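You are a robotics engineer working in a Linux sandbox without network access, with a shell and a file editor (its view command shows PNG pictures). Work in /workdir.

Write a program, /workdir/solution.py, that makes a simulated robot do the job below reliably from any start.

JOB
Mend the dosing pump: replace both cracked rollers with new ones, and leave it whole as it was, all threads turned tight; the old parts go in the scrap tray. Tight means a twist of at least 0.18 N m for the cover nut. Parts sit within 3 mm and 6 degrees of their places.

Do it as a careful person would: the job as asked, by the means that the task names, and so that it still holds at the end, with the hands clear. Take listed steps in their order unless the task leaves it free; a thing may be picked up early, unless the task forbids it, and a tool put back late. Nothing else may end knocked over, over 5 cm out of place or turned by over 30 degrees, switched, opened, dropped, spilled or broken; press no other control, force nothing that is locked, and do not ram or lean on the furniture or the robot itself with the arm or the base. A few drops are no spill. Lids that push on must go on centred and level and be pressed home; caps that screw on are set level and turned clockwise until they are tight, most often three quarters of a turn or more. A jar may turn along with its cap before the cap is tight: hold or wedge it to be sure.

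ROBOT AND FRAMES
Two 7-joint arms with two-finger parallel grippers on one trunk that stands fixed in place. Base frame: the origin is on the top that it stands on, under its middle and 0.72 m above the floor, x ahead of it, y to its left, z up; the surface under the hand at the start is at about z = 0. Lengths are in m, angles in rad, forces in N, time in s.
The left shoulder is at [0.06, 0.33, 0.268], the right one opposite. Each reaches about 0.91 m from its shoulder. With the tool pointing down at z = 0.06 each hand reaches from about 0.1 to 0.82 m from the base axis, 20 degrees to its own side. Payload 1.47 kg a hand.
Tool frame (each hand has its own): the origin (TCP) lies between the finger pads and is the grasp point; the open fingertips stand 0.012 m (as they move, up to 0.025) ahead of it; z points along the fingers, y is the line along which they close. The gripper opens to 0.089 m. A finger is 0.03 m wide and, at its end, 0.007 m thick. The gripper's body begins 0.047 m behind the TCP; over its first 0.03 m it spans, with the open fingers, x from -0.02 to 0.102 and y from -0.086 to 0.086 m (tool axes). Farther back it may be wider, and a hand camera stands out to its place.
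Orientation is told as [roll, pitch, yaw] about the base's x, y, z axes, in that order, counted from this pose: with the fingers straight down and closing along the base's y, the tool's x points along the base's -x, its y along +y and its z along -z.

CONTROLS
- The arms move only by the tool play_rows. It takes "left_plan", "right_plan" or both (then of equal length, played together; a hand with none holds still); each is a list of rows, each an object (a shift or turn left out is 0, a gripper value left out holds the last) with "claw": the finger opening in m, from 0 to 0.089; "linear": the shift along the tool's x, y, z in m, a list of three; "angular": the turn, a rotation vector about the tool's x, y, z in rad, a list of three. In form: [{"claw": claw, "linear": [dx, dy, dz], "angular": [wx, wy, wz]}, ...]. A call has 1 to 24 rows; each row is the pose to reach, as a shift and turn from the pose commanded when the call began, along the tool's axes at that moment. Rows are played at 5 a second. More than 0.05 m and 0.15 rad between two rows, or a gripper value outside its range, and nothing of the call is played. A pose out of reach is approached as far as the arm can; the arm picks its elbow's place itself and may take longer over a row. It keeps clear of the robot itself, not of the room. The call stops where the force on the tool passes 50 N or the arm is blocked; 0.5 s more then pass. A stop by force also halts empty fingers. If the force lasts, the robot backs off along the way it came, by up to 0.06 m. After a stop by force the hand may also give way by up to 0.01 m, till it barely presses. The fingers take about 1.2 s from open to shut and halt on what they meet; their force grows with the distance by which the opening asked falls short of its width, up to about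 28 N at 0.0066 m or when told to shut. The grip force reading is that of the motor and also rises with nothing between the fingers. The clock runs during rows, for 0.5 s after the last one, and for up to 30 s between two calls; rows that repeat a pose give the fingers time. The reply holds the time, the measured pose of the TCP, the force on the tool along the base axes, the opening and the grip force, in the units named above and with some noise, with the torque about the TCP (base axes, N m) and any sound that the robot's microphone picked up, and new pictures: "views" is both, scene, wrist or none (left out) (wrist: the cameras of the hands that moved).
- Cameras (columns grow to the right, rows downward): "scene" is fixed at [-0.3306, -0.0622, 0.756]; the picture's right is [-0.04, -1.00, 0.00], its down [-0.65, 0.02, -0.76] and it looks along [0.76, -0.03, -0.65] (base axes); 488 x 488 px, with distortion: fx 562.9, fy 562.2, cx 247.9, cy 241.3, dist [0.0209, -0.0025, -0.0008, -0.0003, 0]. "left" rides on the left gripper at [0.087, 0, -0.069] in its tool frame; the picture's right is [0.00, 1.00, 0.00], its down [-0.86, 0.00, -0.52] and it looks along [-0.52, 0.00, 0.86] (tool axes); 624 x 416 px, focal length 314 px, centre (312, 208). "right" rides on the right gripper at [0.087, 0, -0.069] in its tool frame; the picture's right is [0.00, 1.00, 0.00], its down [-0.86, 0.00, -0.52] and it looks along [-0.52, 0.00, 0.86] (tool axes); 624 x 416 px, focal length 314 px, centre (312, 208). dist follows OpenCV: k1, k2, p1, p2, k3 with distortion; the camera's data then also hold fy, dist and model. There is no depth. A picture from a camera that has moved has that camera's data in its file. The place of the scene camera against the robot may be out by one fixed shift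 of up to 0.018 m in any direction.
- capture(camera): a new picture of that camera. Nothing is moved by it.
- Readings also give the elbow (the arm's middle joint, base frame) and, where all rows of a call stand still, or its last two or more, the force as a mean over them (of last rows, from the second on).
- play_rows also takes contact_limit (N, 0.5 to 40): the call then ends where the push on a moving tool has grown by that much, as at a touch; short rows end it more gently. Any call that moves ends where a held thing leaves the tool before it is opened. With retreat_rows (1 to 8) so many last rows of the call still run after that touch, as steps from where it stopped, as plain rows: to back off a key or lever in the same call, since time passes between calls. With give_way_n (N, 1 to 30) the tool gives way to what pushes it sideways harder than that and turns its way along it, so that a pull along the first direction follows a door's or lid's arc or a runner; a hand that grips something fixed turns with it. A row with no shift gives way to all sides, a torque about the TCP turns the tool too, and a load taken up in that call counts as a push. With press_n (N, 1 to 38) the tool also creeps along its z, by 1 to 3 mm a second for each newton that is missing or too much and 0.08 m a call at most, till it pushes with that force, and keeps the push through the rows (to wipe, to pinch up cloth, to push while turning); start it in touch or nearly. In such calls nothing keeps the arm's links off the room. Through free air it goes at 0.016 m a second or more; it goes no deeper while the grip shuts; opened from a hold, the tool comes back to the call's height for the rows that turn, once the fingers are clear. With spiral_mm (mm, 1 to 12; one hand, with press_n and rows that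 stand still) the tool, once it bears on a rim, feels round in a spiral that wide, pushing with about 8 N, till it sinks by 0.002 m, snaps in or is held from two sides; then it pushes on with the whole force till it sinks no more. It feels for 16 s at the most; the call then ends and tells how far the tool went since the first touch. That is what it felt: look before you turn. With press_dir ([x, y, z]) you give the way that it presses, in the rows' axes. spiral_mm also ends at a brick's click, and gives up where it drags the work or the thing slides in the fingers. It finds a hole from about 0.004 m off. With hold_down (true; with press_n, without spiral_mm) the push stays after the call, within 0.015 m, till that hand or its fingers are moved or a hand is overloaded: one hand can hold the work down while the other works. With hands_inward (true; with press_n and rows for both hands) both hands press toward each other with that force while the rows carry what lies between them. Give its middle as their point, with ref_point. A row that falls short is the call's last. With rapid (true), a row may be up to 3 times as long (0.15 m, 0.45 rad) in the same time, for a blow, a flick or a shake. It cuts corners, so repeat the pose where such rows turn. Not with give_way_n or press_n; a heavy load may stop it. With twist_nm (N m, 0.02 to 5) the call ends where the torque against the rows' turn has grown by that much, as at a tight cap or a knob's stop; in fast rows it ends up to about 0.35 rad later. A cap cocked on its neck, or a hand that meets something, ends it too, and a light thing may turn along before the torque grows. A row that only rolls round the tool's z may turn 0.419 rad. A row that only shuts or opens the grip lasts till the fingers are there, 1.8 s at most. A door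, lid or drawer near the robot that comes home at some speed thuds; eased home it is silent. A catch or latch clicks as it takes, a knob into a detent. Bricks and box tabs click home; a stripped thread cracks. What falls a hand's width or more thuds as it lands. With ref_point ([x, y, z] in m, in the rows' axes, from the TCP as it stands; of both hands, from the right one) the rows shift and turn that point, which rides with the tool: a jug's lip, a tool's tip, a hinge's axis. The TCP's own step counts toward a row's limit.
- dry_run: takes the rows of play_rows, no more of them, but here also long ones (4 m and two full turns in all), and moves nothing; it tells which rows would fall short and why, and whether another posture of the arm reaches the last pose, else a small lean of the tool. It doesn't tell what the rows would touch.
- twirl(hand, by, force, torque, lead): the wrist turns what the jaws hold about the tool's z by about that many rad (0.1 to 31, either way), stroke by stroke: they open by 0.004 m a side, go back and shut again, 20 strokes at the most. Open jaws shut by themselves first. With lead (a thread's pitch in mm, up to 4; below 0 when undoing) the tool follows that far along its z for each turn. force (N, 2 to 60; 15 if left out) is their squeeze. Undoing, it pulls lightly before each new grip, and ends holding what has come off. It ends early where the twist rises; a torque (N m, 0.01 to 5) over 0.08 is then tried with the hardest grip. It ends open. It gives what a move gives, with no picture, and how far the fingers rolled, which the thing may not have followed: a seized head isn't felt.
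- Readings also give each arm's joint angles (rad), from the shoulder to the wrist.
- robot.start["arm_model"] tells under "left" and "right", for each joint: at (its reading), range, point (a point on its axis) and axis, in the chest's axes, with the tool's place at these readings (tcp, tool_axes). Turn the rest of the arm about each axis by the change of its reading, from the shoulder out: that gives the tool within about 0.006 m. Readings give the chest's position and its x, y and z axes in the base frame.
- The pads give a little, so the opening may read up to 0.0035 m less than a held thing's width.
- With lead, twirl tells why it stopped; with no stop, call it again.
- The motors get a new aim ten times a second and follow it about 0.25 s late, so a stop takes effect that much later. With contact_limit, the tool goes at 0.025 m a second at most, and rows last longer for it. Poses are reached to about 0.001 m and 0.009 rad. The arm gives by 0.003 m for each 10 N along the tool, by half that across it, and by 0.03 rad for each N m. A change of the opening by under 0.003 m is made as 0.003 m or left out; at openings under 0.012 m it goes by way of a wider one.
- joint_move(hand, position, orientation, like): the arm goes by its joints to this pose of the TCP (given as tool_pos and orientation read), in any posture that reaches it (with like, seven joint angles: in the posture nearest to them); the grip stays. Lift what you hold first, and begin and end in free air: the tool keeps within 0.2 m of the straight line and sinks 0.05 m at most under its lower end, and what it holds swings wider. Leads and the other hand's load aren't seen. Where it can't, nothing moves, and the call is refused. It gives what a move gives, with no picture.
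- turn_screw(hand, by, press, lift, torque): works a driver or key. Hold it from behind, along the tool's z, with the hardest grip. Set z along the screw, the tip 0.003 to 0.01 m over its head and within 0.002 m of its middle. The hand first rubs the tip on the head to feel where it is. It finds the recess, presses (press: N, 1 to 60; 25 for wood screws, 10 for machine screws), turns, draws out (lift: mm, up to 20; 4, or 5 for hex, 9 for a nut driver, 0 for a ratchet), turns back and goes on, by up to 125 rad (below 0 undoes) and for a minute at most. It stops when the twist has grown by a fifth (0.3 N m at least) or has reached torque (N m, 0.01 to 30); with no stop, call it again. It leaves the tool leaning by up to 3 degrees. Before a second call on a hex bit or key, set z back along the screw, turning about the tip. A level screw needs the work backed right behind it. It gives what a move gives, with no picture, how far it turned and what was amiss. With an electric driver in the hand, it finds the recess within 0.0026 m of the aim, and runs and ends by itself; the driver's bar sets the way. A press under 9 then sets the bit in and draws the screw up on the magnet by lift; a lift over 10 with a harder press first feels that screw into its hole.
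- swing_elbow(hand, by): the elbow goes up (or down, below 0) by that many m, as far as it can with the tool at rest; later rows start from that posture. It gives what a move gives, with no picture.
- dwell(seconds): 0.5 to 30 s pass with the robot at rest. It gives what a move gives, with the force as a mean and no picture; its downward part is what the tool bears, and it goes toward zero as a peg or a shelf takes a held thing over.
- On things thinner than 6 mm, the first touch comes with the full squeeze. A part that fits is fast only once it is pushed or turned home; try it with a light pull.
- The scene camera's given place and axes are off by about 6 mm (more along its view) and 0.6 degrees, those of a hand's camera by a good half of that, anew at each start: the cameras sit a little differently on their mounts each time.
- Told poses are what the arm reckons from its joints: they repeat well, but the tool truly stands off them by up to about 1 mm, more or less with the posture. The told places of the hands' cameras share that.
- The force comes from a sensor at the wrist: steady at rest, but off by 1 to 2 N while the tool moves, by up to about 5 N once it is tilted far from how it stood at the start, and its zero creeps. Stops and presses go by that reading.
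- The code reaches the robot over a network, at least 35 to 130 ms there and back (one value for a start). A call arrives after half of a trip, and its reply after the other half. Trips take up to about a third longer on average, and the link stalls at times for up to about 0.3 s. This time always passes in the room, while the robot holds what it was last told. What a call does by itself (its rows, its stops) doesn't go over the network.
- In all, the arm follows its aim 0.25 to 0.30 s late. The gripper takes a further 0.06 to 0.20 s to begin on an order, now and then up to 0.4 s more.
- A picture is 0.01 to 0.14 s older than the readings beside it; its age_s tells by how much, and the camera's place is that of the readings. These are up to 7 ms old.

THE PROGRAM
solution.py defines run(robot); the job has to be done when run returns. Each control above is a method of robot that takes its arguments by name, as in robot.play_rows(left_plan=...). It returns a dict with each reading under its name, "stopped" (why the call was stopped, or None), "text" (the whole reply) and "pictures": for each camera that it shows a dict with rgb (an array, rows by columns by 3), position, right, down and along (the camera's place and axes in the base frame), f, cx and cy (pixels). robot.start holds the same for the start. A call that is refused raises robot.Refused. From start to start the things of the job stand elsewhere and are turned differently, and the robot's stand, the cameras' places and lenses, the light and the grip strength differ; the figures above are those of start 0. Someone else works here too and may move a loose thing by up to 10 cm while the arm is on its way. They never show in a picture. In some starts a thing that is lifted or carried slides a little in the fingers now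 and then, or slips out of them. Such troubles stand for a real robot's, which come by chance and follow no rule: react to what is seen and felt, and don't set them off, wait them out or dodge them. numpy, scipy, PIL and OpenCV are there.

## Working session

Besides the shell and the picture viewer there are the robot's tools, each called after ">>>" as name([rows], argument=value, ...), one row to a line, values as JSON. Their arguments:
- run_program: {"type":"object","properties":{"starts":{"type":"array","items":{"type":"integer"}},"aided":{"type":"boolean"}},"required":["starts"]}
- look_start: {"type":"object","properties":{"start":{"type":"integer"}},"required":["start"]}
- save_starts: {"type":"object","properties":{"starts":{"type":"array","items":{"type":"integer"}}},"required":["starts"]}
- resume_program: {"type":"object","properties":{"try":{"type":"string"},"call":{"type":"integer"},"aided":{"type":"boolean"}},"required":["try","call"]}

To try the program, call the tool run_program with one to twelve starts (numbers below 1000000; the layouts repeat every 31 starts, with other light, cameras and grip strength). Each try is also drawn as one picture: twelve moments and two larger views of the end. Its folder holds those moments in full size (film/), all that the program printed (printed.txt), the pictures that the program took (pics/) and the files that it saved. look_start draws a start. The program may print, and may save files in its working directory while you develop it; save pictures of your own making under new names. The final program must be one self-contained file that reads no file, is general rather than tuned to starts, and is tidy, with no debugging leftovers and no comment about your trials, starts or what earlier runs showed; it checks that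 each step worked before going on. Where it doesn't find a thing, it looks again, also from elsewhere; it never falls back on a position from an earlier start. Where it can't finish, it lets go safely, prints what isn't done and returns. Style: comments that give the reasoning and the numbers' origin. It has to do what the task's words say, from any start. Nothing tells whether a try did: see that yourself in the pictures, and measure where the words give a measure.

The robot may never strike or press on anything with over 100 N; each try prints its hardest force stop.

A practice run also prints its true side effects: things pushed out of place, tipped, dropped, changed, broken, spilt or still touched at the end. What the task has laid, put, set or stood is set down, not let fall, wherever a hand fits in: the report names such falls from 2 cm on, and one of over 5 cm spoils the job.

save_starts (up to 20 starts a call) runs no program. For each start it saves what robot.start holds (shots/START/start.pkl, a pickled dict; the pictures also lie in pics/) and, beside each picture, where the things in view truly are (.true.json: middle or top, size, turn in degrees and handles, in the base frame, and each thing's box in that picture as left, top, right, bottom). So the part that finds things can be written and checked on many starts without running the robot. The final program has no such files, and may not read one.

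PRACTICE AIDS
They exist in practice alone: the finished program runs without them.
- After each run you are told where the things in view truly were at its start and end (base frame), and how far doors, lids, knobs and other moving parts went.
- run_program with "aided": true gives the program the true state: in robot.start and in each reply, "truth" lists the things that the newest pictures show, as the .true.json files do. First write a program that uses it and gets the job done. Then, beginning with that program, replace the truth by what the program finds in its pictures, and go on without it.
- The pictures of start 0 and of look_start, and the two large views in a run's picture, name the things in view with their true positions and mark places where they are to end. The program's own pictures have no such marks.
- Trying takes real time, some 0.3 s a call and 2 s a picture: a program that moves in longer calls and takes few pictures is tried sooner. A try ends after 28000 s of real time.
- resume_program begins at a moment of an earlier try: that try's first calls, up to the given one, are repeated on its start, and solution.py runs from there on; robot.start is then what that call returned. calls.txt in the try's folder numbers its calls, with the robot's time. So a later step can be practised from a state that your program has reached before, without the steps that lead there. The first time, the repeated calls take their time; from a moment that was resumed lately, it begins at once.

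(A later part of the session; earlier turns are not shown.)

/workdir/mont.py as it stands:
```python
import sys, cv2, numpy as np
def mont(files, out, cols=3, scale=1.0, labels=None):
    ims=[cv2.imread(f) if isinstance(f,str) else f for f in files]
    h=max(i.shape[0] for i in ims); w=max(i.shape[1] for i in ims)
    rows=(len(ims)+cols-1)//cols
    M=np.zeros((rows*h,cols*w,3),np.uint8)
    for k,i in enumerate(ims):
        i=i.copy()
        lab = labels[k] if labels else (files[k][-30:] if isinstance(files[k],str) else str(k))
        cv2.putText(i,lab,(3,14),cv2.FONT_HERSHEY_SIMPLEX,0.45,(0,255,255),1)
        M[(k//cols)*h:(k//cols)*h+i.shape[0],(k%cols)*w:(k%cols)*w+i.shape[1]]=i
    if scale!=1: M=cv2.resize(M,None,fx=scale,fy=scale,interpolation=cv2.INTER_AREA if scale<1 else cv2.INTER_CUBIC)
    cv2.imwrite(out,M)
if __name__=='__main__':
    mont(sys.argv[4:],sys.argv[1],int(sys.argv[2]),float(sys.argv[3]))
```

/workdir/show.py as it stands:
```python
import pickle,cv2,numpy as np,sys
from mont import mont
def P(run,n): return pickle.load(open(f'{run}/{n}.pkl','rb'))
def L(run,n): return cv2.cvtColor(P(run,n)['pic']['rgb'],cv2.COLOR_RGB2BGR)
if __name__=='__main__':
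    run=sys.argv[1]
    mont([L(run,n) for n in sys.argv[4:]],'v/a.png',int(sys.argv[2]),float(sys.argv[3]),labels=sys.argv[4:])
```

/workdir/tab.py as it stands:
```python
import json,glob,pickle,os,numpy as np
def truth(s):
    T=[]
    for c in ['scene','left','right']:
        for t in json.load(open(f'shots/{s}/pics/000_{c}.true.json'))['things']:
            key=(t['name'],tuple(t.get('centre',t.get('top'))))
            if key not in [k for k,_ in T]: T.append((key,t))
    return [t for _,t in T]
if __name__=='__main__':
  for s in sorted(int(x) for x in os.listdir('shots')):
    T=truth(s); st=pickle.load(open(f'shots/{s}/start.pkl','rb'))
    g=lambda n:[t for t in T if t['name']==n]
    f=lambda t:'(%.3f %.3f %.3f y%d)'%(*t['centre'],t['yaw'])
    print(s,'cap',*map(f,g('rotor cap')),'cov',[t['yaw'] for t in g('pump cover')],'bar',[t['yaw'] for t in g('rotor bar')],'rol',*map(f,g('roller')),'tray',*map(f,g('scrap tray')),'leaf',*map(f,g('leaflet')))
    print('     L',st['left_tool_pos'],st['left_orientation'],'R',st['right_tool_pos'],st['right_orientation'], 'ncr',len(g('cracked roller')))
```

```bash
cd /workdir && sed -n 1,330p dev/flow.py
```

```text
# ---------------------------------------------------------------- the job

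HOVER = 0.045  # from this far short of a grip the camera sees the part clear of the fingers
LEAD = 0.001  # the pitch of the studs' thread
THREAD = 0.006  # how far a nut screws down from where it first sits on its stud
TIGHT = 0.28  # N m: the 0.18 asked for and three times the noise of a torque reading


class Part:
    """A thing of the job. `where` is "pump", "bench", "tray", "hand" or "lost"; `seat` its place in the pump."""

    def __init__(self, name, kind, top, yaw, where, seat=None, rise=0.0):
        self.name, self.kind, self.top, self.yaw, self.where = name, kind, np.array(top, float), yaw, where
        self.seat, self.seat_yaw = seat, yaw
        self.rise = rise  # how far it must rise from its seat to be 8 mm clear of its pin, shaft or stud
        self.turn, self.offset = 0.0, np.zeros(3)  # while it is held: its heading and its top's place in the tool frame
        self.spot = None  # the room kept for it on the bench
        self.refuted = []  # places where a closer look did not show it

    def solids(self):
        kind = self.kind
        if self.where in ("hand", "lost"):
            return []
        if kind is TRAY:  # four walls, 3 mm thick
            axes, (a, b) = turned(self.yaw), kind.half
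            return [Solid(self.top + axes @ [x, y, 0], self.yaw, half)
                    for s in (-1, 1) for x, y, half in ((s * (a - 0.002), 0, (0.002, b)), (0, s * (b - 0.002), (a, 0.002)))]
        solids = [Solid(self.top, self.yaw, kind.half, kind.radius if kind.round else 0)]
        return solids + ([Solid(self.top - [0, 0, kind.height], self.yaw, kind.base)] if kind.base else [])


def grip_pose(kind, top, yaw, pitch=0.0, shift=0.0):
    """The pose (place, yaw, pitch) whose fingertips meet the part at the usual height, `shift` off their middle."""
    tips = top + at(shift * unit(yaw), kind.hold - TIP)
    return tips - TIP * tool_axes(yaw, pitch)[:, 2], yaw, pitch


def backed(pose, distance):
    place, yaw, pitch = pose
    return place - distance * tool_axes(yaw, pitch)[:, 2], yaw, pitch


class Hand:
    """The working hand with its camera, and what it knows of the things round it."""

    def __init__(self, robot):
        self.robot, self.arm, self.other = robot, Arm(robot, "left"), Arm(robot, "right")
        self.pump = self.map = self.held = None
        self.parts = []
        # The feet of both arms and the mast between them; the robot keeps clear of these by itself.
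        self.trunk = [Solid(at(place, 0.6), 0, (r, r), r) for place, r in
                      ((self.arm.shoulder, 0.063), (self.other.shoulder, 0.063), ((0, 0), 0.05))]

    def look(self):
        arm = self.arm
        picture = self.robot.capture(camera=arm.side)["pictures"][arm.side]
        if arm.gains is None:
            arm.gains = white_balance(picture)
        return View(picture, arm.gains, arm.mount, [arm.pos + body @ arm.axes.T for body in finger_bodies(arm.width)])

    def solids(self, skip=None):
        fixed = [Solid(self.pump.point(u, v, top), self.pump.yaw, half) for u, v, *half, top in Pump.PIECES] if self.pump else []
        return fixed + [solid for part in self.parts if part is not skip for solid in part.solids()]

    def room(self, poses, opening, skip=None):
        """For each (place, axes): how far the hand and its load stay from known things, unknown things and the trunk."""
        outside = hand_points(opening, self.held and self.held.kind)
        points = np.array([place + outside @ axes.T for place, axes in poses])
        nearest = lambda things: np.min([thing.distance(points).min(1) for thing in things] + [np.ones(len(poses))], axis=0)
        return nearest(self.solids(skip)), nearest([self.map] if self.map else []), nearest(self.trunk)

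    def ranked(self, poses, opening, skip=None, costs=0.0):
        """The poses that touch nothing, best first: roomy, upright, easy on the wrist and not under the shoulder."""
        frames = [(place, tool_axes(yaw, pitch)) for place, yaw, pitch in poses]
        known, unknown, trunk = self.room(frames, opening, skip)
        wrists = np.abs([self.arm.wrist_for(place, yaw) for place, yaw, _ in poses])
        # The arm folds no tighter than to bring its wrist within 0.2 m of its own shoulder's axis.
        reach = np.array([np.linalg.norm((place - 0.15 * axes[:, 2])[:2] - self.arm.shoulder) for place, axes in frames])
        score = (np.minimum(known, 0.015) + 0.3 * np.minimum(unknown, 0.03) + 0.5 * np.minimum(trunk, 0.025)
                 + 0.4 * np.minimum(reach, 0.23) - 0.02 * np.abs([pose[2] for pose in poses])
                 - 0.0005 * wrists - 0.03 * np.maximum(wrists - 2.4, 0) - costs)
        return [poses[k] for k in np.argsort(-score) if known[k] > 0.002]

    def routes(self, goal, opening):
        """Ways to a pose as lists of stops, up, across and down, with 2 cm of room; the shortest come first."""
        arm, (place, yaw, pitch) = self.arm, goal
        here = arm.aim
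        wrists = (np.clip(arm.wrist, -WRIST_END, WRIST_END), arm.wrist_for(place, yaw))
        middle = (here + place)[:2] / 2
        # A way round leads farther from the trunk, where the hand also has room to turn.
        detours = [[]] + [[(middle + [out, 0], np.mean(wrists))] for out in (0.06, 0.13)]
        detours += [[(middle + [out, 0], wrist) for wrist in wrists] for out in (0.06, 0.15)]
        found = []
        for order, detour in enumerate(detours):
            for rise in np.arange(0, 0.25, 0.02):
                height = max(here[2], place[2]) + rise
                across = [(at(p, height), arm.bearing(p) + np.pi + wrist, 0.0) for p, wrist in detour]
                across.append((arm.within_reach(at(place, height), yaw, pitch) if height > place[2] + 1e-4 else place, yaw, pitch))
                stops = [(arm.within_reach(at(here, height), arm.yaw, arm.pitch), None, arm.pitch)] * 2 + across
                poses = arm.path(stops, 0.015, 0.15)
                known, unknown, _ = self.room([pose for pose in poses if pose[0][2] > height - 1e-4], max(opening, arm.width))
                if min(known.min(), unknown.min()) > 0.02:
                    # The arm lags and would cut a corner: each is given twice.
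                    found.append((rise + 0.05 * order, stops + ([across[-1], goal] if height > place[2] + 1e-4 else [])))
                    break
        return [stops for _, stops in sorted(found, key=lambda way: way[0])]

    def approach(self, poses, back, opening=None):
        """Goes to `back` short of the first of these poses that the arm can get to, and returns that pose."""
        self.arm.raise_elbow()
        trials = 0
        for pose in poses:
            for stops in self.routes(backed(pose, back), opening or 0):
                trials += 1
                all_the_way, gets_there = self.arm.trial(stops + [pose])
                if all_the_way:
                    if self.go(stops, opening):
                        raise Failure("the arm was stopped on its way")
                    return pose
                if not gets_there:
                    break
            if trials > 50:
                break
        raise Failure("the arm has no way there")

    def go(self, stops, opening=None, **options):
        stopped = self.arm.follow(stops, opening, **options)
        self.check_load()
        return stopped

    def check_load(self):
        """The jaws are told to shut, so they close in when the part is gone."""
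        part = self.held
        if part and self.arm.width < part.kind.width - 0.005:
            self.held, part.where, part.top = None, "lost", at(self.arm.pos, part.kind.tall)
            raise Failure("the %s slipped out of the fingers" % part.name)

    def lower(self, pose, force, slack=0.004):
        """Goes to the pose until something is touched; returns how far short of it the hand is."""
        for limit in (force, force + 2):  # the reading swings by 2 N in motion, so an early stop is tried once more
            stopped = self.go([pose], step=0.005, contact_limit=limit)
            short = (pose[0] - self.arm.pos) @ self.arm.axes[:, 2]
            if not stopped or short < slack:
                break
        return short

    def back_off(self, distance, **options):
        return self.go([(self.arm.aim - distance * self.arm.aim_axes[:, 2], None, self.arm.pitch)], **options)

    def close_on(self, part):
        width = self.arm.grip(0)
        if abs(width - part.kind.width) > 0.0035:  # the pads give by that much
            self.arm.grip(part.kind.width + 0.014)
            self.back_off(HOVER)
            raise Failure("the fingers closed to %.1f mm, which is not the %s" % (width * 1000, part.name))
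        self.held, part.where, part.turn = part, "hand", part.yaw - self.arm.yaw
        part.offset = self.arm.axes.T @ (part.top - self.arm.pos) * [1, 0, 1]  # the jaws centre it

    def let_go(self, where):
        part = self.held
        self.held, part.where = None, where
        part.top, part.yaw = self.arm.pos + self.arm.axes @ part.offset, self.arm.yaw + part.turn
        self.arm.grip(part.kind.width + 0.013)
        self.back_off(HOVER, step=0.015)


class Mechanic(Hand):
    """The steps of the job."""

    def __init__(self, robot):
        super().__init__(robot)
        self.tray = None
        self.new_rollers = []
        self.views = []

    # -------- getting to know the bench

    def look_down_on(self, place, height=0.36):
        """A picture from nearly straight over a place, or from as near to that as the trunk lets the hand come."""
        place = np.array([max(place[0], 0.23), place[1]])
        away = place - self.arm.shoulder
        place = at(self.arm.shoulder + away * np.clip(np.linalg.norm(away), 0.28, 0.7) / np.linalg.norm(away), height)
        yaws = [yaw for yaw in (0, 0.5, -0.5, 1.0, np.pi) if abs(self.arm.wrist_for(place, yaw)) < 3.0]
        self.approach([(place, yaw, 0.45) for yaw in yaws], 0, None if self.held else 0.04)
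        return self.look()

    def find_pump(self, lookouts):
        self.arm.move(at(self.arm.pos, max(self.arm.pos[2], 0.38)))
        self.views = []
        for place in lookouts:
            try:
                self.views.append(self.look_down_on(place, 0.38))
            except Failure:
                continue
            pump = spot_pump(self.views[-1])
            facing = pump.facing(self.views) if pump else 0
            if abs(facing) > 0.3:
                self.pump = Pump(pump.place, pump.yaw + np.pi * (facing < 0))
                return
        raise Failure("the pump is not to be seen")

    def park(self, arm):
        """Takes a hand far from the line of the mat, but not toward the wall, which is 0.39 m behind the pump."""
        pump = self.pump
        places = [arm.shoulder + reach * unit(angle) for reach in (0.26, 0.32, 0.38, 0.46) for angle in np.radians(range(-45, 46, 10))]
        lane = np.array([pump.point(u, 0, 0)[:2] for u in np.arange(-0.4, 0.11, 0.05)])
        place = max(places, key=lambda p: np.linalg.norm(lane - p, axis=1).min() - 9 * max(pump.local(p)[1] - 0.26, 0))
        bearing = arm.bearing(place)
        try:
            up = arm.within_reach(at(arm.pos, 0.43), arm.yaw, 0.0)
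            arm.follow([(up, None, 0.0), (at(place, 0.43), bearing + np.pi + np.clip(arm.wrist, -2.2, 2.2), 0.0)], step=0.045)
            # The right shoulder bulges toward the work. With the first and third joints half round, the hand is
            # where it was and the bulge points away; that swing needs room behind.
            if arm.side == "right" and pump.local(arm.shoulder)[1] < 0.1:
                arm.repose([min(bearing + 3.0, 3.0), -0.3, -3.0, 1.5, 0, 1.6, 0])
        except (Failure, self.robot.Refused) as why:
            print("the %s arm stays where it is: %s" % (arm.side, why))

    def change_hands(self):
        self.park(self.arm)
        self.arm, self.other = self.other, self.arm
        if abs(self.arm.read("joint angles")[2]) > 2:
            self.arm.repose([self.arm.bearing(self.arm.pos), 0, 0, 1.5, 0, 1.6, 0])

    def measure_pump(self):
        """Looks at the pump closely from opposite sides, which gives its place and the camera's true mount."""
        views = []
        for turns in ((1, 0.5, 1.5), (-1, -0.5, -1.5), (0, 2), (2, 0)):
            poses = [(self.pump.point(0, 0, 0.19), self.pump.yaw + turn * np.pi / 2, 0.0) for turn in turns]
            try:
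                self.approach([pose for pose in poses if abs(self.arm.wrist_for(*pose[:2])) < WRIST_END], 0, 0.045)
            except Failure:
                continue
            views.append(self.look())
            if len(views) >= 2:
                pump, mount, share = fit_pump(views, self.pump, np.zeros(6), 1.0, (20, 10, 5, 3, 3))
                if share > 0.55:
                    self.pump, self.arm.mount = Pump(pump.place, pump.yaw + np.pi * (pump.facing(views) < 0)), mount
                    return
        raise Failure("the pump's place could not be measured")

    def list_parts(self):
        """The closed pump's parts, at the heights of this model."""
        pump = self.pump

        def part(name, kind, u, v, top, rise, turn=0.0):
            self.parts.append(Part(name, kind, pump.point(u, v, top), pump.yaw + turn, "pump", pump.point(u, v, top), rise))
            return self.parts[-1]

        self.nuts = [part("nut", NUT, side * Pump.STUD, 0, 0.127, 0.020) for side in (-1, 1)]
        self.cover = part("cover", COVER, 0, 0, 0.125, 0.082, np.pi / 2)
        self.cap = part("rotor cap", CAP, 0, Pump.ROTOR, 0.101, 0.020)
        self.bar = part("rotor bar", BAR, 0, Pump.ROTOR, 0.087, 0.027)
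        self.old_rollers = [part("cracked roller", OLD_ROLLER, side * Pump.PIN, Pump.ROTOR, 0.077, 0.041) for side in (-1, 1)]

    def loose(self, views, kind, skip=None):
        """Sightings on the bench, best first, that are neither a known thing nor twice the same."""
        taken = [solid for solid in self.solids(skip) if solid.top[2] > 0.04] + self.trunk
        taken += [solid for part in self.parts if part is not skip and part.kind is kind for solid in part.solids()]
        found = []
        for seen in sorted((seen for view in views for seen in sightings(view, kind)), key=lambda seen: -seen.share):
            if (all(solid.beside(seen.top) > 0.002 for solid in taken)
                    and all(np.linalg.norm(seen.top - other.top) > max(0.015, kind.radius) for other in found)
                    and (self.map is None or self.map.look_up(self.map.in_unknown, seen.top) < 0.025)):
                found.append(seen)
        return found

    def survey(self):
        """Finds the tray and the new rollers, and maps the free bench."""
        for view in self.views:
            view.set_mount(self.arm.mount)
        lookouts = [(0.02, -0.02), (-0.3, -0.02), (-0.12, -0.12), (0.05, 0.15), (-0.45, 0.05), (0.08, -0.17), (-0.15, 0.1), (-0.35, -0.15)]
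        pump_parts = self.parts
        for count, (u, v) in enumerate(lookouts):
            try:
                self.views.append(self.look_down_on(self.pump.point(u, v, 0)))
            except Failure:
                continue
            if count == 0:
                continue
            self.map, self.parts = None, pump_parts
            trays = self.loose(self.views, TRAY)[:1]
            self.map = BenchMap(self.views, self.solids() + self.trunk + [Solid(seen.top, seen.yaw, TRAY.half) for seen in trays])
            rollers = self.loose(self.views, NEW_ROLLER)[:2]
            if trays and len(rollers) == 2:
                self.tray = Part("scrap tray", TRAY, trays[0].top, trays[0].yaw, "bench")
                self.new_rollers = [Part("new roller", NEW_ROLLER, seen.top, self.pump.yaw, "bench", old.seat, old.rise)
                                    for seen, old in zip(rollers, self.old_rollers)]
                self.parts = pump_parts + [self.tray] + self.new_rollers
                spots = self.free_spots(self.cover)
                if spots:  # the largest part has the first choice
                    self.cover.spot = Solid(at(spots[0][0], COVER.tall), spots[0][1], COVER.base)
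                    return
        raise Failure("there is no room on the bench for the cover" if self.tray else "the scrap tray and two new rollers were not all found")

    def recognise(self, part, view):
        """Takes the part's place from the picture, if it shows it within the 10 cm that it may have been moved (and a little)."""
        near = [seen for seen in self.loose([view], part.kind, part)
                if (part.where == "lost" or np.linalg.norm(seen.top - part.top) < 0.13)
                and all(np.linalg.norm(seen.top - place) > 0.012 for place in part.refuted)]
        if not near:
            return False
        self.update(part, min(near, key=lambda seen: np.linalg.norm(seen.top - part.top)))
        return True

    @staticmethod
    def update(part, seen):
        if not part.kind.round:  # its ends look alike; it has turned the lesser way
            part.yaw += wrap(2 * (seen.yaw - part.yaw)) / 2
        part.top, part.where = seen.top, "bench"

    def search(self, part):
        """Looks for a part from over its last place, then from all along the bench."""
        places = [(part.top, 0.26)] + [(self.pump.point(u, v, 0), 0.36) for u, v in
                                       ((-0.15, 0), (0.05, 0), (-0.35, 0), (-0.15, -0.15), (-0.15, 0.12))]
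        for place, height in places:
            try:
                view = self.look_down_on(place, height)
            except Failure:
                continue
            if self.recognise(part, view):
                return
            part.where = "lost"
        raise Failure("the %s is not to be seen" % part.name)

    # -------- taking and laying down

    def seat_poses(self, part, lift=0.0):
```

```bash
cd /workdir && sed -n 331,640p dev/flow.py; cat dev/debug.py
```

```text
        """Grips at a part's seat. The fingers close across the rotor, where the pump has room for them."""
        if part.kind is NUT:
            yaws = self.arm.bearing(part.seat) + np.pi + np.array([0, 0.8, -0.8, 1.6, -1.6, 2.3, -2.3])
        elif part is self.held and not part.kind.round:
            yaws = [part.seat_yaw - part.turn + turn for turn in ((0, np.pi) if part.kind is BAR else (0,))]
        else:
            yaws = sorted((part.seat_yaw, part.seat_yaw + np.pi), key=lambda yaw: abs(self.arm.wrist_for(part.seat, yaw)))
        offset = part.offset if part is self.held else [0, 0, part.kind.hold]
        return [(part.seat + [0, 0, lift] - tool_axes(yaw) @ offset, yaw, 0.0) for yaw in yaws]

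    def bench_poses(self, part, leans):
        """Grips on a part that stands on the bench; one that is not round is gripped as it was in the pump."""
        if part.kind.round:
            return [grip_pose(part.kind, part.top, yaw, pitch, shift) for yaw in np.radians(range(0, 360, 15)) for pitch, shift in leans]
        return [grip_pose(part.kind, part.top, part.yaw - part.turn + turn) for turn in (0, np.pi)]

    def take_out(self, part):
        """Takes a part that is not screwed on straight up out of the pump."""
        pose = self.approach(self.seat_poses(part), HOVER, part.kind.width + 0.013)
        if self.lower(pose, 5) > 0.004:
            self.back_off(HOVER)
            raise Failure("something is in the way of the fingers at the " + part.name)
        self.close_on(part)
        if self.back_off(part.rise, step=0.005, contact_limit=25):  # the cap pops at under 10 N
            self.go([pose], step=0.005, contact_limit=5)
            self.let_go("pump")
            raise Failure("the %s does not come off" % part.name)

    def pick_up(self, part):
        """Takes a part from the bench. It may be moved at any time, so it is looked at from above and between the fingers.

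        Returns whether the grip is upright and centred, as the pump needs it.
        """
        kind, opening = part.kind, part.kind.width + 0.016
        leans = [(0.0, 0.0)] + [(pitch, shift) for pitch in (-0.3, -0.55) for shift in (0.0, -0.008, 0.008)]
        for _ in range(5):
            if part.where == "lost":
                self.search(part)
            poses = self.bench_poses(part, leans)
            costs = [0.3 * abs((place + TIP * tool_axes(yaw, pitch)[:, 2] - part.top)[:2] @ unit(yaw))
                     + 0.02 * (not kind.round and abs(wrap(yaw + part.turn - part.yaw)) > 1) for place, yaw, pitch in poses]
            place, yaw, pitch = self.approach(self.ranked(poses, opening, part, np.array(costs)), HOVER, opening)
            top, heading, above = part.top, part.yaw, self.look()
            shifted = lambda: (place + part.top - top, yaw + part.yaw - heading, pitch)
            if not self.recognise(part, above):
                part.where = "lost"
            elif np.linalg.norm(part.top - top) < 0.008 and abs(part.yaw - heading) < 0.2:
                self.go([backed(shifted(), 0.03)], step=0.01)
                if self.lower(shifted(), 4) < 0.004:
                    seen = settle([above, self.look()], kind, part.top, part.yaw, (5, 3, 3))
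                    if seen.share > 0.5 and np.linalg.norm(seen.top - part.top) < 0.006:
                        self.update(part, seen)
                        self.go([shifted()], contact_limit=5)
                        self.close_on(part)
                        self.back_off(0.02, step=0.007)
                        return pitch == 0
                self.back_off(HOVER)
        raise Failure("the %s is never where it was last seen" % part.name)

    def free_spots(self, part):
        """Places and headings on the bare bench with room for a part and the fingers, near to the pump first."""
        kind, bench = part.kind, self.map
        kept = [other.spot for other in self.parts if other is not part and other.spot and other.where == "pump"]
        tray = Solid(self.tray.top, self.tray.yaw, TRAY.half)
        gaps = np.min([solid.beside(bench.cells) for solid in self.solids(part) + kept + [tray]] + [-bench.in_unknown], axis=0)
        trunk = np.min([solid.beside(bench.cells) for solid in self.trunk], axis=0)
        reach = np.linalg.norm(bench.cells[..., :2] - self.arm.shoulder, axis=2)
        # The arm folds to 0.2 m and, lifting, stretches to 0.69 m; the bench ends 0.37 m before the pump.
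        handy = (reach > 0.23) & (reach < 0.66) & (trunk > 0.09) & (np.abs(self.pump.local(bench.cells)[..., 1]) < 0.26)
        way = (np.linalg.norm(bench.cells[..., :2] - self.pump.place, axis=2) + 3 * np.maximum(0.13 - trunk, 0)
               + 3 * np.maximum(np.abs(reach - 0.45) - 0.16, 0))
        found = []
        for yaw in np.radians([0] if kind.round else range(0, 180, 15)):
            foot = Solid(np.zeros(3), yaw, kind.base or kind.half, kind.radius if kind.round else 0)
            gap = bench.least_under(gaps, foot)
            good = handy & (gap > 0.012) & (bench.least_under(bench.room, foot) > 0) & (bench.least_under(trunk, foot) > 0.02)
            cost = way + 0.25 * (bench.least_under(bench.even_room, foot) < 0.007) + 6 * np.maximum(0.045 - gap, 0)
            found += [(cost[row, column], bench.cells[row, column], yaw) for row, column in np.argwhere(good)]
        spots = []
        for _, place, yaw in sorted(found, key=lambda spot: spot[0])[:3000]:
            if len(spots) < 6 and all(np.linalg.norm(place - other) > 0.03 for other in [spot[0] for spot in spots] + part.refuted):
                spots.append((place, yaw))
        return spots

    def set_down(self, pose, where):
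        """Lowers the held part from over the pose until it stands, and lets go."""
        part = self.held
        # The pose is for the bench itself; on the mat the part stands 3 mm sooner, having slid perhaps 10 mm sooner.
        short = self.lower((pose[0] - [0, 0, 0.005], *pose[1:]), 3, 0.010) - 0.005
        if not -0.004 < short < 0.016:
            self.back_off(0.03)
            raise Failure("the %s does not come to stand where it should" % part.name)
        self.let_go(where)

    def lay_aside(self, part):
        pitch, poses, costs = self.arm.pitch, [], []
        for order, (spot, heading) in enumerate(self.free_spots(part)):
            for yaw in np.radians(range(0, 360, 20)) if part.kind.round else heading - part.turn + np.array([0, np.pi]):
                poses.append((at(spot, part.kind.tall) - tool_axes(yaw, pitch) @ part.offset, yaw, pitch))
                costs.append(0.002 * order + 0.001 * abs(self.arm.wrist_for(spot, yaw) - self.arm.wrist))
        if not poses:
            raise Failure("there is no room on the bench for the " + part.name)
        self.set_down(self.approach(self.ranked(poses, part.kind.width + 0.016, part, np.array(costs)), 0.025), "bench")

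    def scrap(self, part):
        """Stands an old roller in the tray, whose floor is 4 mm thick."""
        tray = self.tray
        for _ in range(4):
            poses = [(tray.top + turned(tray.yaw) @ [x, y, 0.004 - TRAY.tall + part.kind.tall] - tool_axes(yaw, pitch) @ part.offset, yaw, pitch)
                     for x in np.linspace(-0.045, 0.045, 5) for y in np.linspace(-0.03, 0.03, 3)
                     for yaw in np.radians(range(0, 360, 30)) for pitch in (0.0, -0.35)]
            costs = [0.01 * np.linalg.norm((place - tray.top)[:2]) + 0.001 * abs(self.arm.wrist_for(place, yaw) - self.arm.wrist)
                     for place, yaw, _ in poses]
            pose = self.approach(self.ranked(poses, part.kind.width + 0.013, part, np.array(costs)), 0.11)
            seen = settle([self.look()], TRAY, tray.top, tray.yaw, (8, 4, 3))
            if seen.share > 0.45 and np.linalg.norm(seen.top - tray.top) < 0.006:
                self.go([backed(pose, 0.035)])
                return self.set_down(pose, "tray")
            self.find_tray()
        raise Failure("the scrap tray is never where it was last seen")

    def find_tray(self):
        """Looks for the tray anew; what is in it has gone along."""
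        tray = self.tray
        top, yaw = tray.top, tray.yaw
        self.search(tray)
        for part in self.parts:
            if part.where == "tray":
                part.top = tray.top + turned(tray.yaw - yaw) @ (part.top - top)

    def slid(self, part):
        """How far the held part seems to be from where it was gripped, in the tool frame."""
        top = self.arm.pos + self.arm.axes @ part.offset
        seen = settle([self.look()], part.kind, top, self.arm.yaw + part.turn, (12, 6, 3))
        return self.arm.axes.T @ (seen.top - top), seen.share

    def put_in(self, part):
        """Lowers the held part onto its pins, shaft or studs, down to its seat; a nut to where its thread begins."""
        pose = self.approach(self.seat_poses(part, THREAD * (part.kind is NUT)), part.rise)
        self.slid(part)
        short = self.lower(backed(pose, -0.002), 4, 0.005) - 0.002
        for _ in range(2):
            if short > 0.003:  # it stands on a tip; the chamfers lead in from 1.5 mm, a spiral from 4 mm
                self.arm.press(6, 5, spiral_mm=4)
                self.check_load()
                short = self.arm.pos[2] - pose[0][2]
        if short > 0.003:
            self.go([backed(pose, part.rise)], step=0.005)
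            raise Failure("the %s stands %.0f mm over its seat" % (part.name, short * 1000))

    def check_seat(self, part, lift=0.0):
        top = part.seat + [0, 0, lift]
        seen = settle([self.look()], part.kind, top, part.seat_yaw)
        part.top, part.yaw = top, part.seat_yaw
        return seen.top - top, seen.share

    def snap_cap(self):
        for force in (12, 18, 24):
            self.arm.press(force, 8)
            self.check_load()
            if "snap" in self.arm.reply["text"]:
                return

    # -------- the nuts

    def stroke_ends(self):
        """The wrist's angles at the clockwise and the anticlockwise end of a stroke at this place."""
        ends = [self.arm.wrist - self.arm.free_roll(way) for way in (1, -1)]
        if ends[1] - ends[0] < 1.0:
            raise Failure("the hand has no room to turn at the nut")
        return ends

    def regrip(self, nut, wrist):
        """Opens by 4 mm a side, rolls back to that wrist angle and shuts again."""
        if self.held:
            self.held, nut.where = None, "pump"
            self.arm.grip(NUT.width + 0.008)
        self.arm.roll(self.arm.wrist - wrist)
        self.close_on(nut)

    def reach_for(self, nut):
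        pose = self.approach(self.seat_poses(nut, nut.top[2] - nut.seat[2]), HOVER, NUT.width + 0.012)
        if self.lower(pose, 5) > 0.004:
            self.back_off(HOVER)
            raise Failure("something is in the way of the fingers at the nut")

    def unscrew(self, nut):
        self.reach_for(nut)
        clockwise, anticlockwise = self.stroke_ends()
        for _ in range(60):
            self.regrip(nut, clockwise)
            nut.top[2] -= self.arm.roll(self.arm.wrist - anticlockwise, LEAD) * LEAD / (2 * np.pi)
            risen = nut.top[2] - nut.seat[2]
            if risen > THREAD + 0.0002:
                here = (self.arm.aim, None, 0.0)
                if not self.back_off(0.004, step=0.001, contact_limit=5):
                    self.back_off(nut.rise, step=0.005)
                    return
                self.go([here])
            if risen > 2 * THREAD:
                break
        self.let_go("pump")
        raise Failure("the nut does not come off")

    def twist(self, readings):
        """The torque that holds the hand back from turning clockwise, as a mean of so many readings."""
        values = [self.arm.read("ft_torque")[2]]
        for _ in range(readings - 1):
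            self.arm.reply = self.robot.dwell(seconds=0.5)
            values.append(self.arm.read("ft_torque")[2])
        return np.mean(values)

    def wind_up(self, end, zero):
        """Turns on in small steps until the nut is tight. The twist grows by 0.45 N m a radian once it bears."""
        for step in range(25):
            twist = self.twist(1) - zero
            if twist > 0.6 * TIGHT:
                twist = self.twist(4) - zero
            if twist > TIGHT:
                return twist
            if self.arm.wrist < end or (step > 6 and twist < 0.05):
                break
            self.arm.roll(np.clip((TIGHT - twist) / 0.45 * 0.6, 0.05, 0.2), LEAD)
        return None

    def tighten(self, nut):
        self.reach_for(nut)
        zero = self.twist(4)
        clockwise, anticlockwise = self.stroke_ends()
        for _ in range(60):
            self.regrip(nut, anticlockwise)
            nut.top[2] -= self.arm.roll(self.arm.wrist - clockwise, LEAD, twist_nm=0.1) * LEAD / (2 * np.pi)
            if self.arm.reply["stopped"] and self.wind_up(clockwise, zero):
                return self.let_go("pump")
            if nut.top[2] < nut.seat[2] - 0.002:
                break
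        self.let_go("pump")
        raise Failure("the nut turns without getting tight")

    # -------- whole steps

    def attempt(self, step, part):
        """Does a step, and again from the state it was left in if it fails."""
        for left in range(4, -1, -1):
            try:
                return step(part)
            except (Failure, self.robot.Refused) as why:
                if not left:
                    raise
                print("trying again:", why)

    def remove(self, part):
        if part.where == "pump":
            if part.kind is NUT:
                self.unscrew(part)
            else:
                self.take_out(part)
        elif part.where != "hand":
            self.pick_up(part)
        if part.kind is OLD_ROLLER:
            self.scrap(part)
        else:
            self.lay_aside(part)

    def fit(self, part):
        if part is self.held:
            self.lay_aside(part)
        if not self.pick_up(part):  # a slanting grip does not fit into the pump
            self.lay_aside(part)
            if not self.pick_up(part):
                raise Failure("the %s cannot be gripped from above" % part.name)
        self.put_in(part)
        if part is self.cap:
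            self.snap_cap()
        self.let_go("pump")
        self.check_seat(part, THREAD * (part.kind is NUT))
        if part.kind is NUT:
            self.tighten(part)
            self.check_seat(part)

    def mend(self):
        side = self.arm.pos[1]
        self.find_pump([(0.25, side), (0.25, side - 0.15), (0.4, side - 0.1), (0.3, side + 0.2), (0.5, side + 0.1)])
        if max(np.linalg.norm(top[:2] - self.arm.shoulder) for _, top, _ in self.pump.marks()) > 0.69:
            self.change_hands()
            self.find_pump([self.pump.point(u, v, 0) for u, v in ((-0.03, -0.02), (0.05, 0), (-0.1, 0.05))])
        else:
            self.park(self.other)
        self.measure_pump()
        self.list_parts()
        self.survey()
        for part in self.nuts + [self.cover, self.cap, self.bar] + self.old_rollers:
            self.attempt(self.remove, part)
        for part in self.new_rollers + [self.bar, self.cap, self.cover] + self.nuts:
            self.attempt(self.fit, part)

    def leave(self):
        self.go([(at(self.arm.pos, max(self.arm.pos[2], 0.3)), None, 0.0)])


def run(robot):
    mechanic = Mechanic(robot)
    try:
        mechanic.mend()
        print("The pump is mended.")
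    except (Failure, robot.Refused) as why:
        print("Not finished:", why)
    mechanic.leave()

# ---- practice only: logging and hard limits on a try ----
import time as _time, traceback as _tb, json as _json
GUARD_N,GUARD_S=globals().get('GUARD_N',900),globals().get('GUARD_S',1800)
class _Abort(BaseException): pass
_S={'t':0,'n':0,'truth':{},'dry':0,'pic':0,'m':None}
def _log(*a): print('[%d %.0fs]'%(_S['n'],_S['t']),*a)
def _r(x,k=1000,d=1): return np.round(np.asarray(x,float)*k,d).tolist()
class _Guard:
    def __init__(s,robot,calls,secs):
        s._r=robot; s._calls=calls; s._end=_time.time()+secs; s.start=robot.start; s.Refused=robot.Refused
    def __getattr__(s,k):
        f=getattr(s._r,k)
        def g(*a,**kw):
            _S['n']+=1
            if _S['n']>s._calls or _time.time()>s._end: raise _Abort()
            try: r=f(*a,**kw)
            except s.Refused as e: _log('REFUSED',k,e); raise
            _S['t']=r.get('t',_S['t'])
            if 'truth' in r and k=='capture': _S['truth']=r['truth']
            if k=='dry_run':
                _S['dry']+=1
                if 'short' in r['text']: _log('  dry',len(list(kw.values())[0]),r['text'][26:190])
            elif k=='capture':
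                m=_S['m']; _log('  pic',_json.dumps({'p':_r(m.arm.pos,1,4),'o':_r(m.arm.read('orientation'),1,3),'w':m.arm.width}))
            else:
                if k in('swing_elbow','joint_move'): _log('  ',k,r[kw['hand']+'_joint angles'])
                sd=_S['m'].arm.side; t=r['text']; heard=[l for l in t.split('\n') if 'heard' in l or 'reach' in l]
                if r['stopped'] or heard: _log('  ',k,{a:b for a,b in kw.items() if 'plan' not in a},str(r['stopped'])[:75],heard,'p',_r(r[sd+'_tool_pos']),'F',r[sd+'_contact_force'],'w',r[sd+'_grip_width'])
            return r
        return g
_NAME={'nut':'cover nut','cover':'pump cover','rotor cap':'rotor cap','rotor bar':'rotor bar','cracked roller':'cracked roller','new roller':'roller','scrap tray':'scrap tray'}
def _true(part,top=None):
    top=part.top if top is None else top
    T=[t for t in _S['truth'] if t['name']==_NAME[part.name]]
    if not T: return 'no truth'
    t=min(T,key=lambda t:np.linalg.norm(np.array(t['centre'][:2])-top[:2]))
    return 'err %s tilt %s dyaw %.0f'%(_r(top-at(t['centre'],t['foot_top_z'][1])),t['tilt'],np.degrees(wrap(2*(part.yaw-np.radians(t['yaw'])+(np.pi/2 if part.kind in(COVER,TRAY) else 0)))/2))
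def _wrap(cls,name,post=None,pre=True):
    f=getattr(cls,name,None)
    if f is None: return
    def g(self,*a,**kw):
        if pre: _log(name,*[x.name for x in a if isinstance(x,Part)])
        try: r=f(self,*a,**kw)
        except Failure as e:
            if pre: _log(' FAIL',name,e)
            raise
        if post:
            o=post(self,r,*a)
            if not isinstance(o,str) or o: _log(' ',name,'->',str(o).replace('np.float64',''))
        return r
    setattr(cls,name,g)
def _pumperr(m,r,*a):
    T=[t for t in _S['truth'] if t['name']=='pump cover']
    return _r(m.pump.place),round(m.pump.yaw,3),'err',[(_r(m.pump.place-t['centre'][:2]),round(wrap(m.pump.yaw-np.radians(t['yaw'])),3)) for t in T],'mount',_r(m.arm.mount,1,4),'gains',_r(m.arm.gains,1,3),m.arm.side
_wrap(Mechanic,'find_pump',_pumperr); _wrap(Mechanic,'measure_pump',_pumperr)
_wrap(Mechanic,'park',lambda m,r,a:(a.side,_r(a.pos),a.read('joint angles').tolist()))
_wrap(Mechanic,'survey',lambda m,r:[(_r(p.top,1000,0),_true(p)) for p in [m.tray]+m.new_rollers])
_wrap(Mechanic,'recognise',lambda m,r,p,v:(r,_r(p.top),_true(p)),False)
_wrap(Mechanic,'approach',lambda m,r,*a:(_r(r[0],1000,0),round(np.degrees(wrap(r[1]))),round(r[2],2),'q',m.arm.read('joint angles').round(1).tolist()),False)
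_wrap(Mechanic,'slid',lambda m,r,p:(_r(r[0]),round(r[1],2),_true(p,m.arm.pos+m.arm.axes@p.offset)),False)
_wrap(Mechanic,'check_seat',lambda m,r,p,*a:(r and (_r(r[0]),round(r[1],2)),_true(p)),False)
_wrap(Mechanic,'close_on',lambda m,r,p:(_r(p.offset),_true(p),m.arm.width) if p.kind is not NUT or p.top[2]<.05 else '',False)
_wrap(Mechanic,'free_spots',lambda m,r,p:[(_r(a[:2],1000,0),round(np.degrees(b))) for a,b in r[:3]],False)
_wrap(Arm,'raise_elbow',lambda m,r:m.read('joint angles').round(1).tolist() if 'elbow' in m.reply['text'][:60] else '',False)
_wrap(Mechanic,'lower',lambda m,r,*a:(_r(r),'F',m.arm.read('contact_force').tolist()),False)
_wrap(Mechanic,'stroke_ends',lambda m,r:_r(r,1,2),False)
_wrap(Mechanic,'wind_up',lambda m,r,*a:(r,a,_r(m.arm.pos)),False)
_wrap(Arm,'roll',lambda m,r,*a:(round(r,2),'z',_r(m.pos[2]),'F',m.read('contact_force').tolist(),'T',m.read('ft_torque')[2],'w',m.width) if m.width<0.03 else '',False)
for _n in ('search','take_out','pick_up','lay_aside','scrap','put_in','snap_cap','unscrew','tighten','leave','right_up','inspect'): _wrap(Mechanic,_n)
_init=Mechanic.__init__
def _i(self,robot): _init(self,robot); _S['m']=self
Mechanic.__init__=_i
_run=run
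def run(robot):
    import signal,sys,io
    def _al(*a): raise _Abort()
    try:
        signal.signal(signal.SIGALRM,_al); signal.alarm(GUARD_S+120)
    except Exception as e: print('no alarm',e)
    t=_time.time(); out=sys.stdout; buf=open('log.txt','w',buffering=1); sys.stdout=buf
    try: _run(_Guard(robot,GUARD_N,GUARD_S))
    except _Abort: print('GUARD ABORT')
    except Exception: print('CRASH',_tb.format_exc())
    sys.stdout=out; buf.close()
    L=open('log.txt').read().split('\n')
    key=[l[:170] for l in L if not l.startswith('[') and l]
    print('\n'.join(key[-10:])); print('calls %d dry %d robot %.0f s wall %.0f s'%(_S['n'],_S['dry'],_S['t'],_time.time()-t))
```

```bash
cd /workdir && cat t_lib.py pv.py lay.py; ls runs | tail -30; ls shots
```

```text
import sys,pickle,os,glob,json
import numpy as np
src=''.join(open(f'dev/{n}.py').read() for n in ['head','motion','vision','parts','bench'] if os.path.exists(f'dev/{n}.py'))
exec(src)
from show import P
from mont import mont
def bgr(v): return cv2.cvtColor(np.clip(v.rgb,0,255).astype(np.uint8),cv2.COLOR_RGB2BGR)
def draw(im,v,pts,col=(0,255,255)):
    h=cv2.convexHull((v.project(pts)*16).astype(np.int32)); cv2.polylines(im,[h],True,col,1,cv2.LINE_AA,4)
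def load_pic(f):
    d=json.load(open(f[:-4]+'.json')); d['rgb']=cv2.cvtColor(cv2.imread(f),cv2.COLOR_BGR2RGB); return d
def run_meta(run):
    L=open('runs/%s/log.txt'%run).read().split('\n')
    l=[x for x in L if 'measure_pump ->' in x][0]
    t=eval(l.split('->')[1].replace('np.float64',''))
    return Pump(np.array(t[0])/1000,t[1]),np.array(t[5]),np.array(t[7],np.float32),t[8]
def run_views(run):
    """all captures of a run as {log call number: View}; v.tag = step in the log"""
    pump,mount,gains,side=run_meta(run)
    L=[];tag=''
    for x in open('runs/%s/log.txt'%run):
        if '   pic {' in x: L.append((int(x[1:].split()[0]),json.loads(x.split('pic ')[1]),tag))
        elif x.startswith('[') and x.split('] ')[1][0]!=' ': tag=x.split('] ')[1].strip()
    fs=[f for f in sorted(glob.glob('runs/%s/pics/*.png'%run),key=lambda f:int(f.split('/')[-1].split('_')[0])) if '/000_' not in f]
    assert len(fs)==len(L),(len(fs),len(L))
    out={}
    for f,(n,l,tag) in zip(fs,L):
        ax=tool_axes(l['o'][2],l['o'][1],l['o'][0]); d=load_pic(f); own=side in f
        v=View(d,gains if own else white_balance(d),mount*own,[np.array(l['p'])+b@ax.T for b in finger_bodies(l['w'])]); v.pos,v.tool,v.w,v.tag,v.own,v.yaw=np.array(l['p']),ax,l['w'],tag,own,l['o'][2]; out[n]=v
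    return pump,out
def crop(im,v,p,half=70,k=3):
    c=v.project(np.array(p)).round().astype(int); im=cv2.copyMakeBorder(im,half,half,half,half,0); c=np.clip(c,0,[623,415])
    return cv2.resize(im[c[1]:c[1]+2*half,c[0]:c[0]+2*half],None,fx=k,fy=k,interpolation=cv2.INTER_CUBIC)
# pv.py run n1,n2,... cols scale : pictures by log call number
from t_lib import *
pump,V=run_views(glob.glob('runs/'+sys.argv[1])[0][5:])
a=sys.argv[2].split('-')
ns=[n for n in V if int(a[0])<=n<=int(a[1])] if len(a)==2 else [int(x) for x in sys.argv[2].split(',')]
mont([bgr(V[n]) for n in ns],'v/a.png',int(sys.argv[3]),float(sys.argv[4]),labels=['%d %s'%(n,V[n].tag) for n in ns])
from tab import truth
import numpy as np,os,pickle
def unit(a): return np.array([np.cos(a),np.sin(a)])
LAY={}
for s in sorted(int(x) for x in os.listdir('shots')):
    d=LAY.setdefault(s%31,{})
    for t in truth(s):
        if 'centre' in t:
            l=d.setdefault(t['name'],[])
            if not any(np.allclose(t['centre'],o['centre'],atol=0.003) for o in l): l.append(t)
def sdbox(p,t):
    q=np.array(p[:2])-t['centre'][:2]; a=np.radians(t['yaw']); q=np.abs([q@unit(a),q@unit(a+np.pi/2)])-np.array(t['size'][:2])/2
    return np.linalg.norm(np.maximum(q,0))+min(q.max(),0)
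if __name__=='__main__':
  for s,d in sorted(LAY.items()):
    c=d['pump cover'][0]; a=np.radians(c['yaw']); o=np.array(c['centre'][:2])
    uv=lambda p:np.round([(np.array(p[:2])-o)@unit(a)*1000,(np.array(p[:2])-o)@unit(a+np.pi/2)*1000]).astype(int).tolist()
    lf=min(d['leaflet'],key=lambda t:np.linalg.norm(np.array(t['centre'][:2])-o))
    print(s,o,c['yaw'],'rol',[(uv(r['centre']),int(1000*sdbox(r['centre'],lf))) for r in d.get('roller',[])],'tray',[uv(t['centre']) for t in d.get('scrap tray',[])],'leaf',uv(lf['centre']),lf['yaw']-c['yaw'],'pumpgap',int(1000*sdbox(o,lf)),[k for k in d if k not in('pump tube','roller','rotor bar','pump cover','rotor cap','cover nut','cracked roller','leaflet','scrap tray')][:3])
003_start2
004_start2
005_start2
006_start2
007_start2
008_start2
009_start2
010_start2
011_start2
012_start2
013_start1
013_start10
013_start21
013_start29
014_start21
015_start21
016_start0
016_start2
017_start2
017_start62
017_start63
017_start67
017_start71
017_start72
017_start73
017_start76
017_start83
017_start85
017_start91
018_start2
0
1
10
11
12
13
14
15
17
18
19
2
20
21
22
23
24
25
26
27
28
29
3
30
31
32
33
35
36
38
4
47
5
6
7
8
9
```

```bash
cd /workdir && python3 lay.py; cat dev/e5.py; tail -40 runs/018_start2/log.txt | cut -c1-220; nproc
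```

```text
0 [ 0.362 -0.204] -45.0 rol [([-124, -130], 361), ([-149, -53], 289)] tray [[-226, 61]] leaf [-156, 337] -8.0 pumpgap 215 ['wash arm', 'rinse arm', 'scrap screen']
1 [ 0.162 -0.1  ] -90.0 rol [([45, -159], 388), ([-8, 123], 109)] tray [] leaf [-156, 340] -4.0 pumpgap 231 ['scrap screen', 'rinse arm']
2 [ 0.262 -0.15 ] -90.0 rol [([-141, -83], 276), ([-256, -22], 209)] tray [[-390, -7]] leaf [-139, 291] 3.0 pumpgap 201 ['scrap screen']
3 [ 0.362 -0.204] -45.0 rol [([-158, 57], 126), ([-101, -57], 241)] tray [[-262, 21]] leaf [-140, 280] 2.0 pumpgap 188 ['scrap screen', 'rinse arm', 'wash arm']
4 [ 0.262 -0.15 ] -90.0 rol [([-115, -182], 404), ([136, 6], 192)] tray [[-390, -7]] leaf [-105, 326] -11.0 pumpgap 203 ['scrap screen', 'rinse arm']
5 [ 0.362 -0.274] -45.0 rol [([-150, 44], 126), ([-127, -30], 199)] tray [[-252, -95]] leaf [-122, 266] -2.0 pumpgap 164 ['scrap screen', 'wash arm', 'rinse arm']
6 [ 0.362 -0.204] -45.0 rol [([-98, -201], 425), ([-141, -110], 328)] tray [[-218, 69]] leaf [-129, 322] 9.0 pumpgap 242 ['scrap screen', 'rinse arm', 'wash arm']
7 [ 0.262 -0.15 ] -90.0 rol [([-84, -142], 358), ([102, -122], 364)] tray [[-343, -80]] leaf [-101, 315] 8.0 pumpgap 229 ['scrap screen', 'rinse arm']
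8 [ 0.262 -0.15 ] -90.0 rol [([104, -109], 365), ([-173, -25], 271)] tray [[-390, -7]] leaf [-119, 345] 2.0 pumpgap 252 ['scrap screen']
9 [ 0.362 -0.274] -45.0 rol [([-178, 76], 114), ([-120, 117], 68)] tray [] leaf [-66, 277] -6.0 pumpgap 172 ['scrap screen']
10 [0.15  0.038] 180.0 rol [([-170, -34], 214), ([-163, 23], 158)] tray [[-390, -7]] leaf [-217, 306] -17.0 pumpgap 158 []
11 [ 0.262 -0.25 ] -90.0 rol [([-142, 71], 118), ([-53, 115], 78)] tray [[-186, -101]] leaf [-219, 282] 3.0 pumpgap 196 ['scrap screen']
12 [ 0.212 -0.2  ] -90.0 rol [([-29, 146], 81), ([-58, -111], 338)] tray [[-255, -66]] leaf [-190, 324] 0.0 pumpgap 227 ['scrap screen']
13 [ 0.262 -0.15 ] -90.0 rol [([66, 104], 146), ([-272, -36], 248)] tray [] leaf [-191, 319] 6.0 pumpgap 240 ['scrap screen', 'rinse arm', 'wash arm']
14 [ 0.212 -0.2  ] -90.0 rol [([109, -43], 295), ([-187, -59], 264)] tray [[-337, -36]] leaf [-135, 315] 9.0 pumpgap 235 ['scrap screen', 'rinse arm']
15 [ 0.212 -0.2  ] -90.0 rol [([-175, -44], 290), ([-31, -168], 401)] tray [] leaf [-94, 337] -5.0 pumpgap 231 ['scrap screen', 'rinse arm']
16 [ 0.362 -0.274] -45.0 rol [([-82, -109], 276), ([-129, 31], 135)] tray [] leaf [-179, 262] 1.0 pumpgap 168 ['scrap screen']
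17 [ 0.262 -0.15 ] -90.0 rol [([122, 90], 174), ([-25, 108], 133)] tray [[-390, -7]] leaf [-112, 327] 9.0 pumpgap 243 ['scrap screen']
18 [ 0.262 -0.15 ] -90.0 rol [([119, 50], 197), ([111, -95], 333)] tray [] leaf [-183, 297] 8.0 pumpgap 223 ['scrap screen', 'rinse arm']
19 [ 0.262 -0.15 ] -90.0 rol [([77, -142], 390), ([-36, 115], 112)] tray [[-390, -7]] leaf [-102, 313] 16.0 pumpgap 232 ['scrap screen', 'wash arm']
20 [ 0.212 -0.15 ] -90.0 rol [([-60, 100], 114), ([-122, -81], 303)] tray [] leaf [-90, 320] -10.0 pumpgap 203 ['scrap screen', 'rinse arm', 'wash arm']
21 [ 0.162 -0.15 ] -90.0 rol [([-220, 28], 219)] tray [[-334, -20]] leaf [-130, 333] -10.0 pumpgap 208 []
22 [ 0.262 -0.25 ] -90.0 rol [([-190, -10], 216), ([-156, 84], 117)] tray [[-320, -118]] leaf [-125, 296] -10.0 pumpgap 173 ['scrap screen']
23 [ 0.362 -0.274] -45.0 rol [([-8, -136], 337), ([-147, -54], 254)] tray [[-168, 76]] leaf [-90, 298] 0.0 pumpgap 201 ['scrap screen', 'wash arm', 'rinse arm']
24 [ 0.262 -0.15 ] -90.0 rol [([-164, -116], 346), ([33, -170], 398)] tray [] leaf [-198, 328] -1.0 pumpgap 227 ['scrap screen']
25 [ 0.262 -0.15 ] -90.0 rol [([-227, -70], 270), ([-262, -151], 342)] tray [[-390, -7]] leaf [-157, 317] 11.0 pumpgap 244 ['scrap screen']
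26 [ 0.262 -0.15 ] -90.0 rol [([-253, -106], 360), ([-147, -36], 271)] tray [[-390, -7]] leaf [-99, 330] -11.0 pumpgap 208 ['scrap screen']
27 [ 0.262 -0.15 ] -90.0 rol [([-220, -80], 271), ([-275, -147], 338)] tray [[-390, -7]] leaf [-205, 288] 0.0 pumpgap 191 ['scrap screen']
28 [ 0.262 -0.15 ] -90.0 rol [([-127, -58], 303), ([-154, -16], 258)] tray [[-390, -7]] leaf [-160, 341] 7.0 pumpgap 261 ['scrap screen', 'rinse arm']
29 [ 0.162 -0.15 ] -90.0 rol [([-94, -105], 324), ([-259, -151], 390)] tray [] leaf [-167, 328] -7.0 pumpgap 208 ['scrap screen', 'rinse arm']
30 [ 0.212 -0.2  ] -90.0 rol [([-77, 118], 131), ([-224, -7], 259)] tray [] leaf [-121, 347] -1.0 pumpgap 248 ['scrap screen']
def run(robot):
    robot.start.setdefault('arm_model',{'left':{'point':[[0.06,0.33,0]]}})
    a=Arm(robot,'left')
    def yaw():
        r=robot.capture(camera='left'); T=[t for t in r['truth'] if t['name']=='cover nut']
        t=min(T,key=lambda t:np.linalg.norm(np.array(t['centre'][:2])-a.pos[:2])); return t['yaw'],t['foot_top_z'][0]
    def rep(tag):
        T=[a.read('ft_torque')[2]]
        for k in range(3):
            a.reply=robot.dwell(seconds=0.5); T.append(a.read('ft_torque')[2])
        print(tag,'hand %.0f'%np.degrees(a.yaw),'nut',yaw(),'T',np.round(T,2).tolist(),'w',a.width,[l for l in a.reply['text'].split('\n') if 'heard' in l])
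    rep('start')
    a.roll(3.8,0.001); rep('r')
    for k in range(17):
        a.roll(0.1,0.001); h=[l for l in a.reply['text'].split('\n') if 'heard' in l]; rep('%d %s'%(k,h))
    a.grip(0.034); rep('open')
    a.roll(-3)
    r=robot.twirl(hand='left',by=2.0,torque=0.3,lead=1); print(r['text'][:600]); a.reply=r; rep('twirl .3')
    r=robot.twirl(hand='left',by=2.0,torque=0.6,lead=1); print(r['text'][:300]); a.reply=r; rep('twirl .6')
2tail: cannot open 'runs/018_start2/log.txt' for reading: No such file or directory
```

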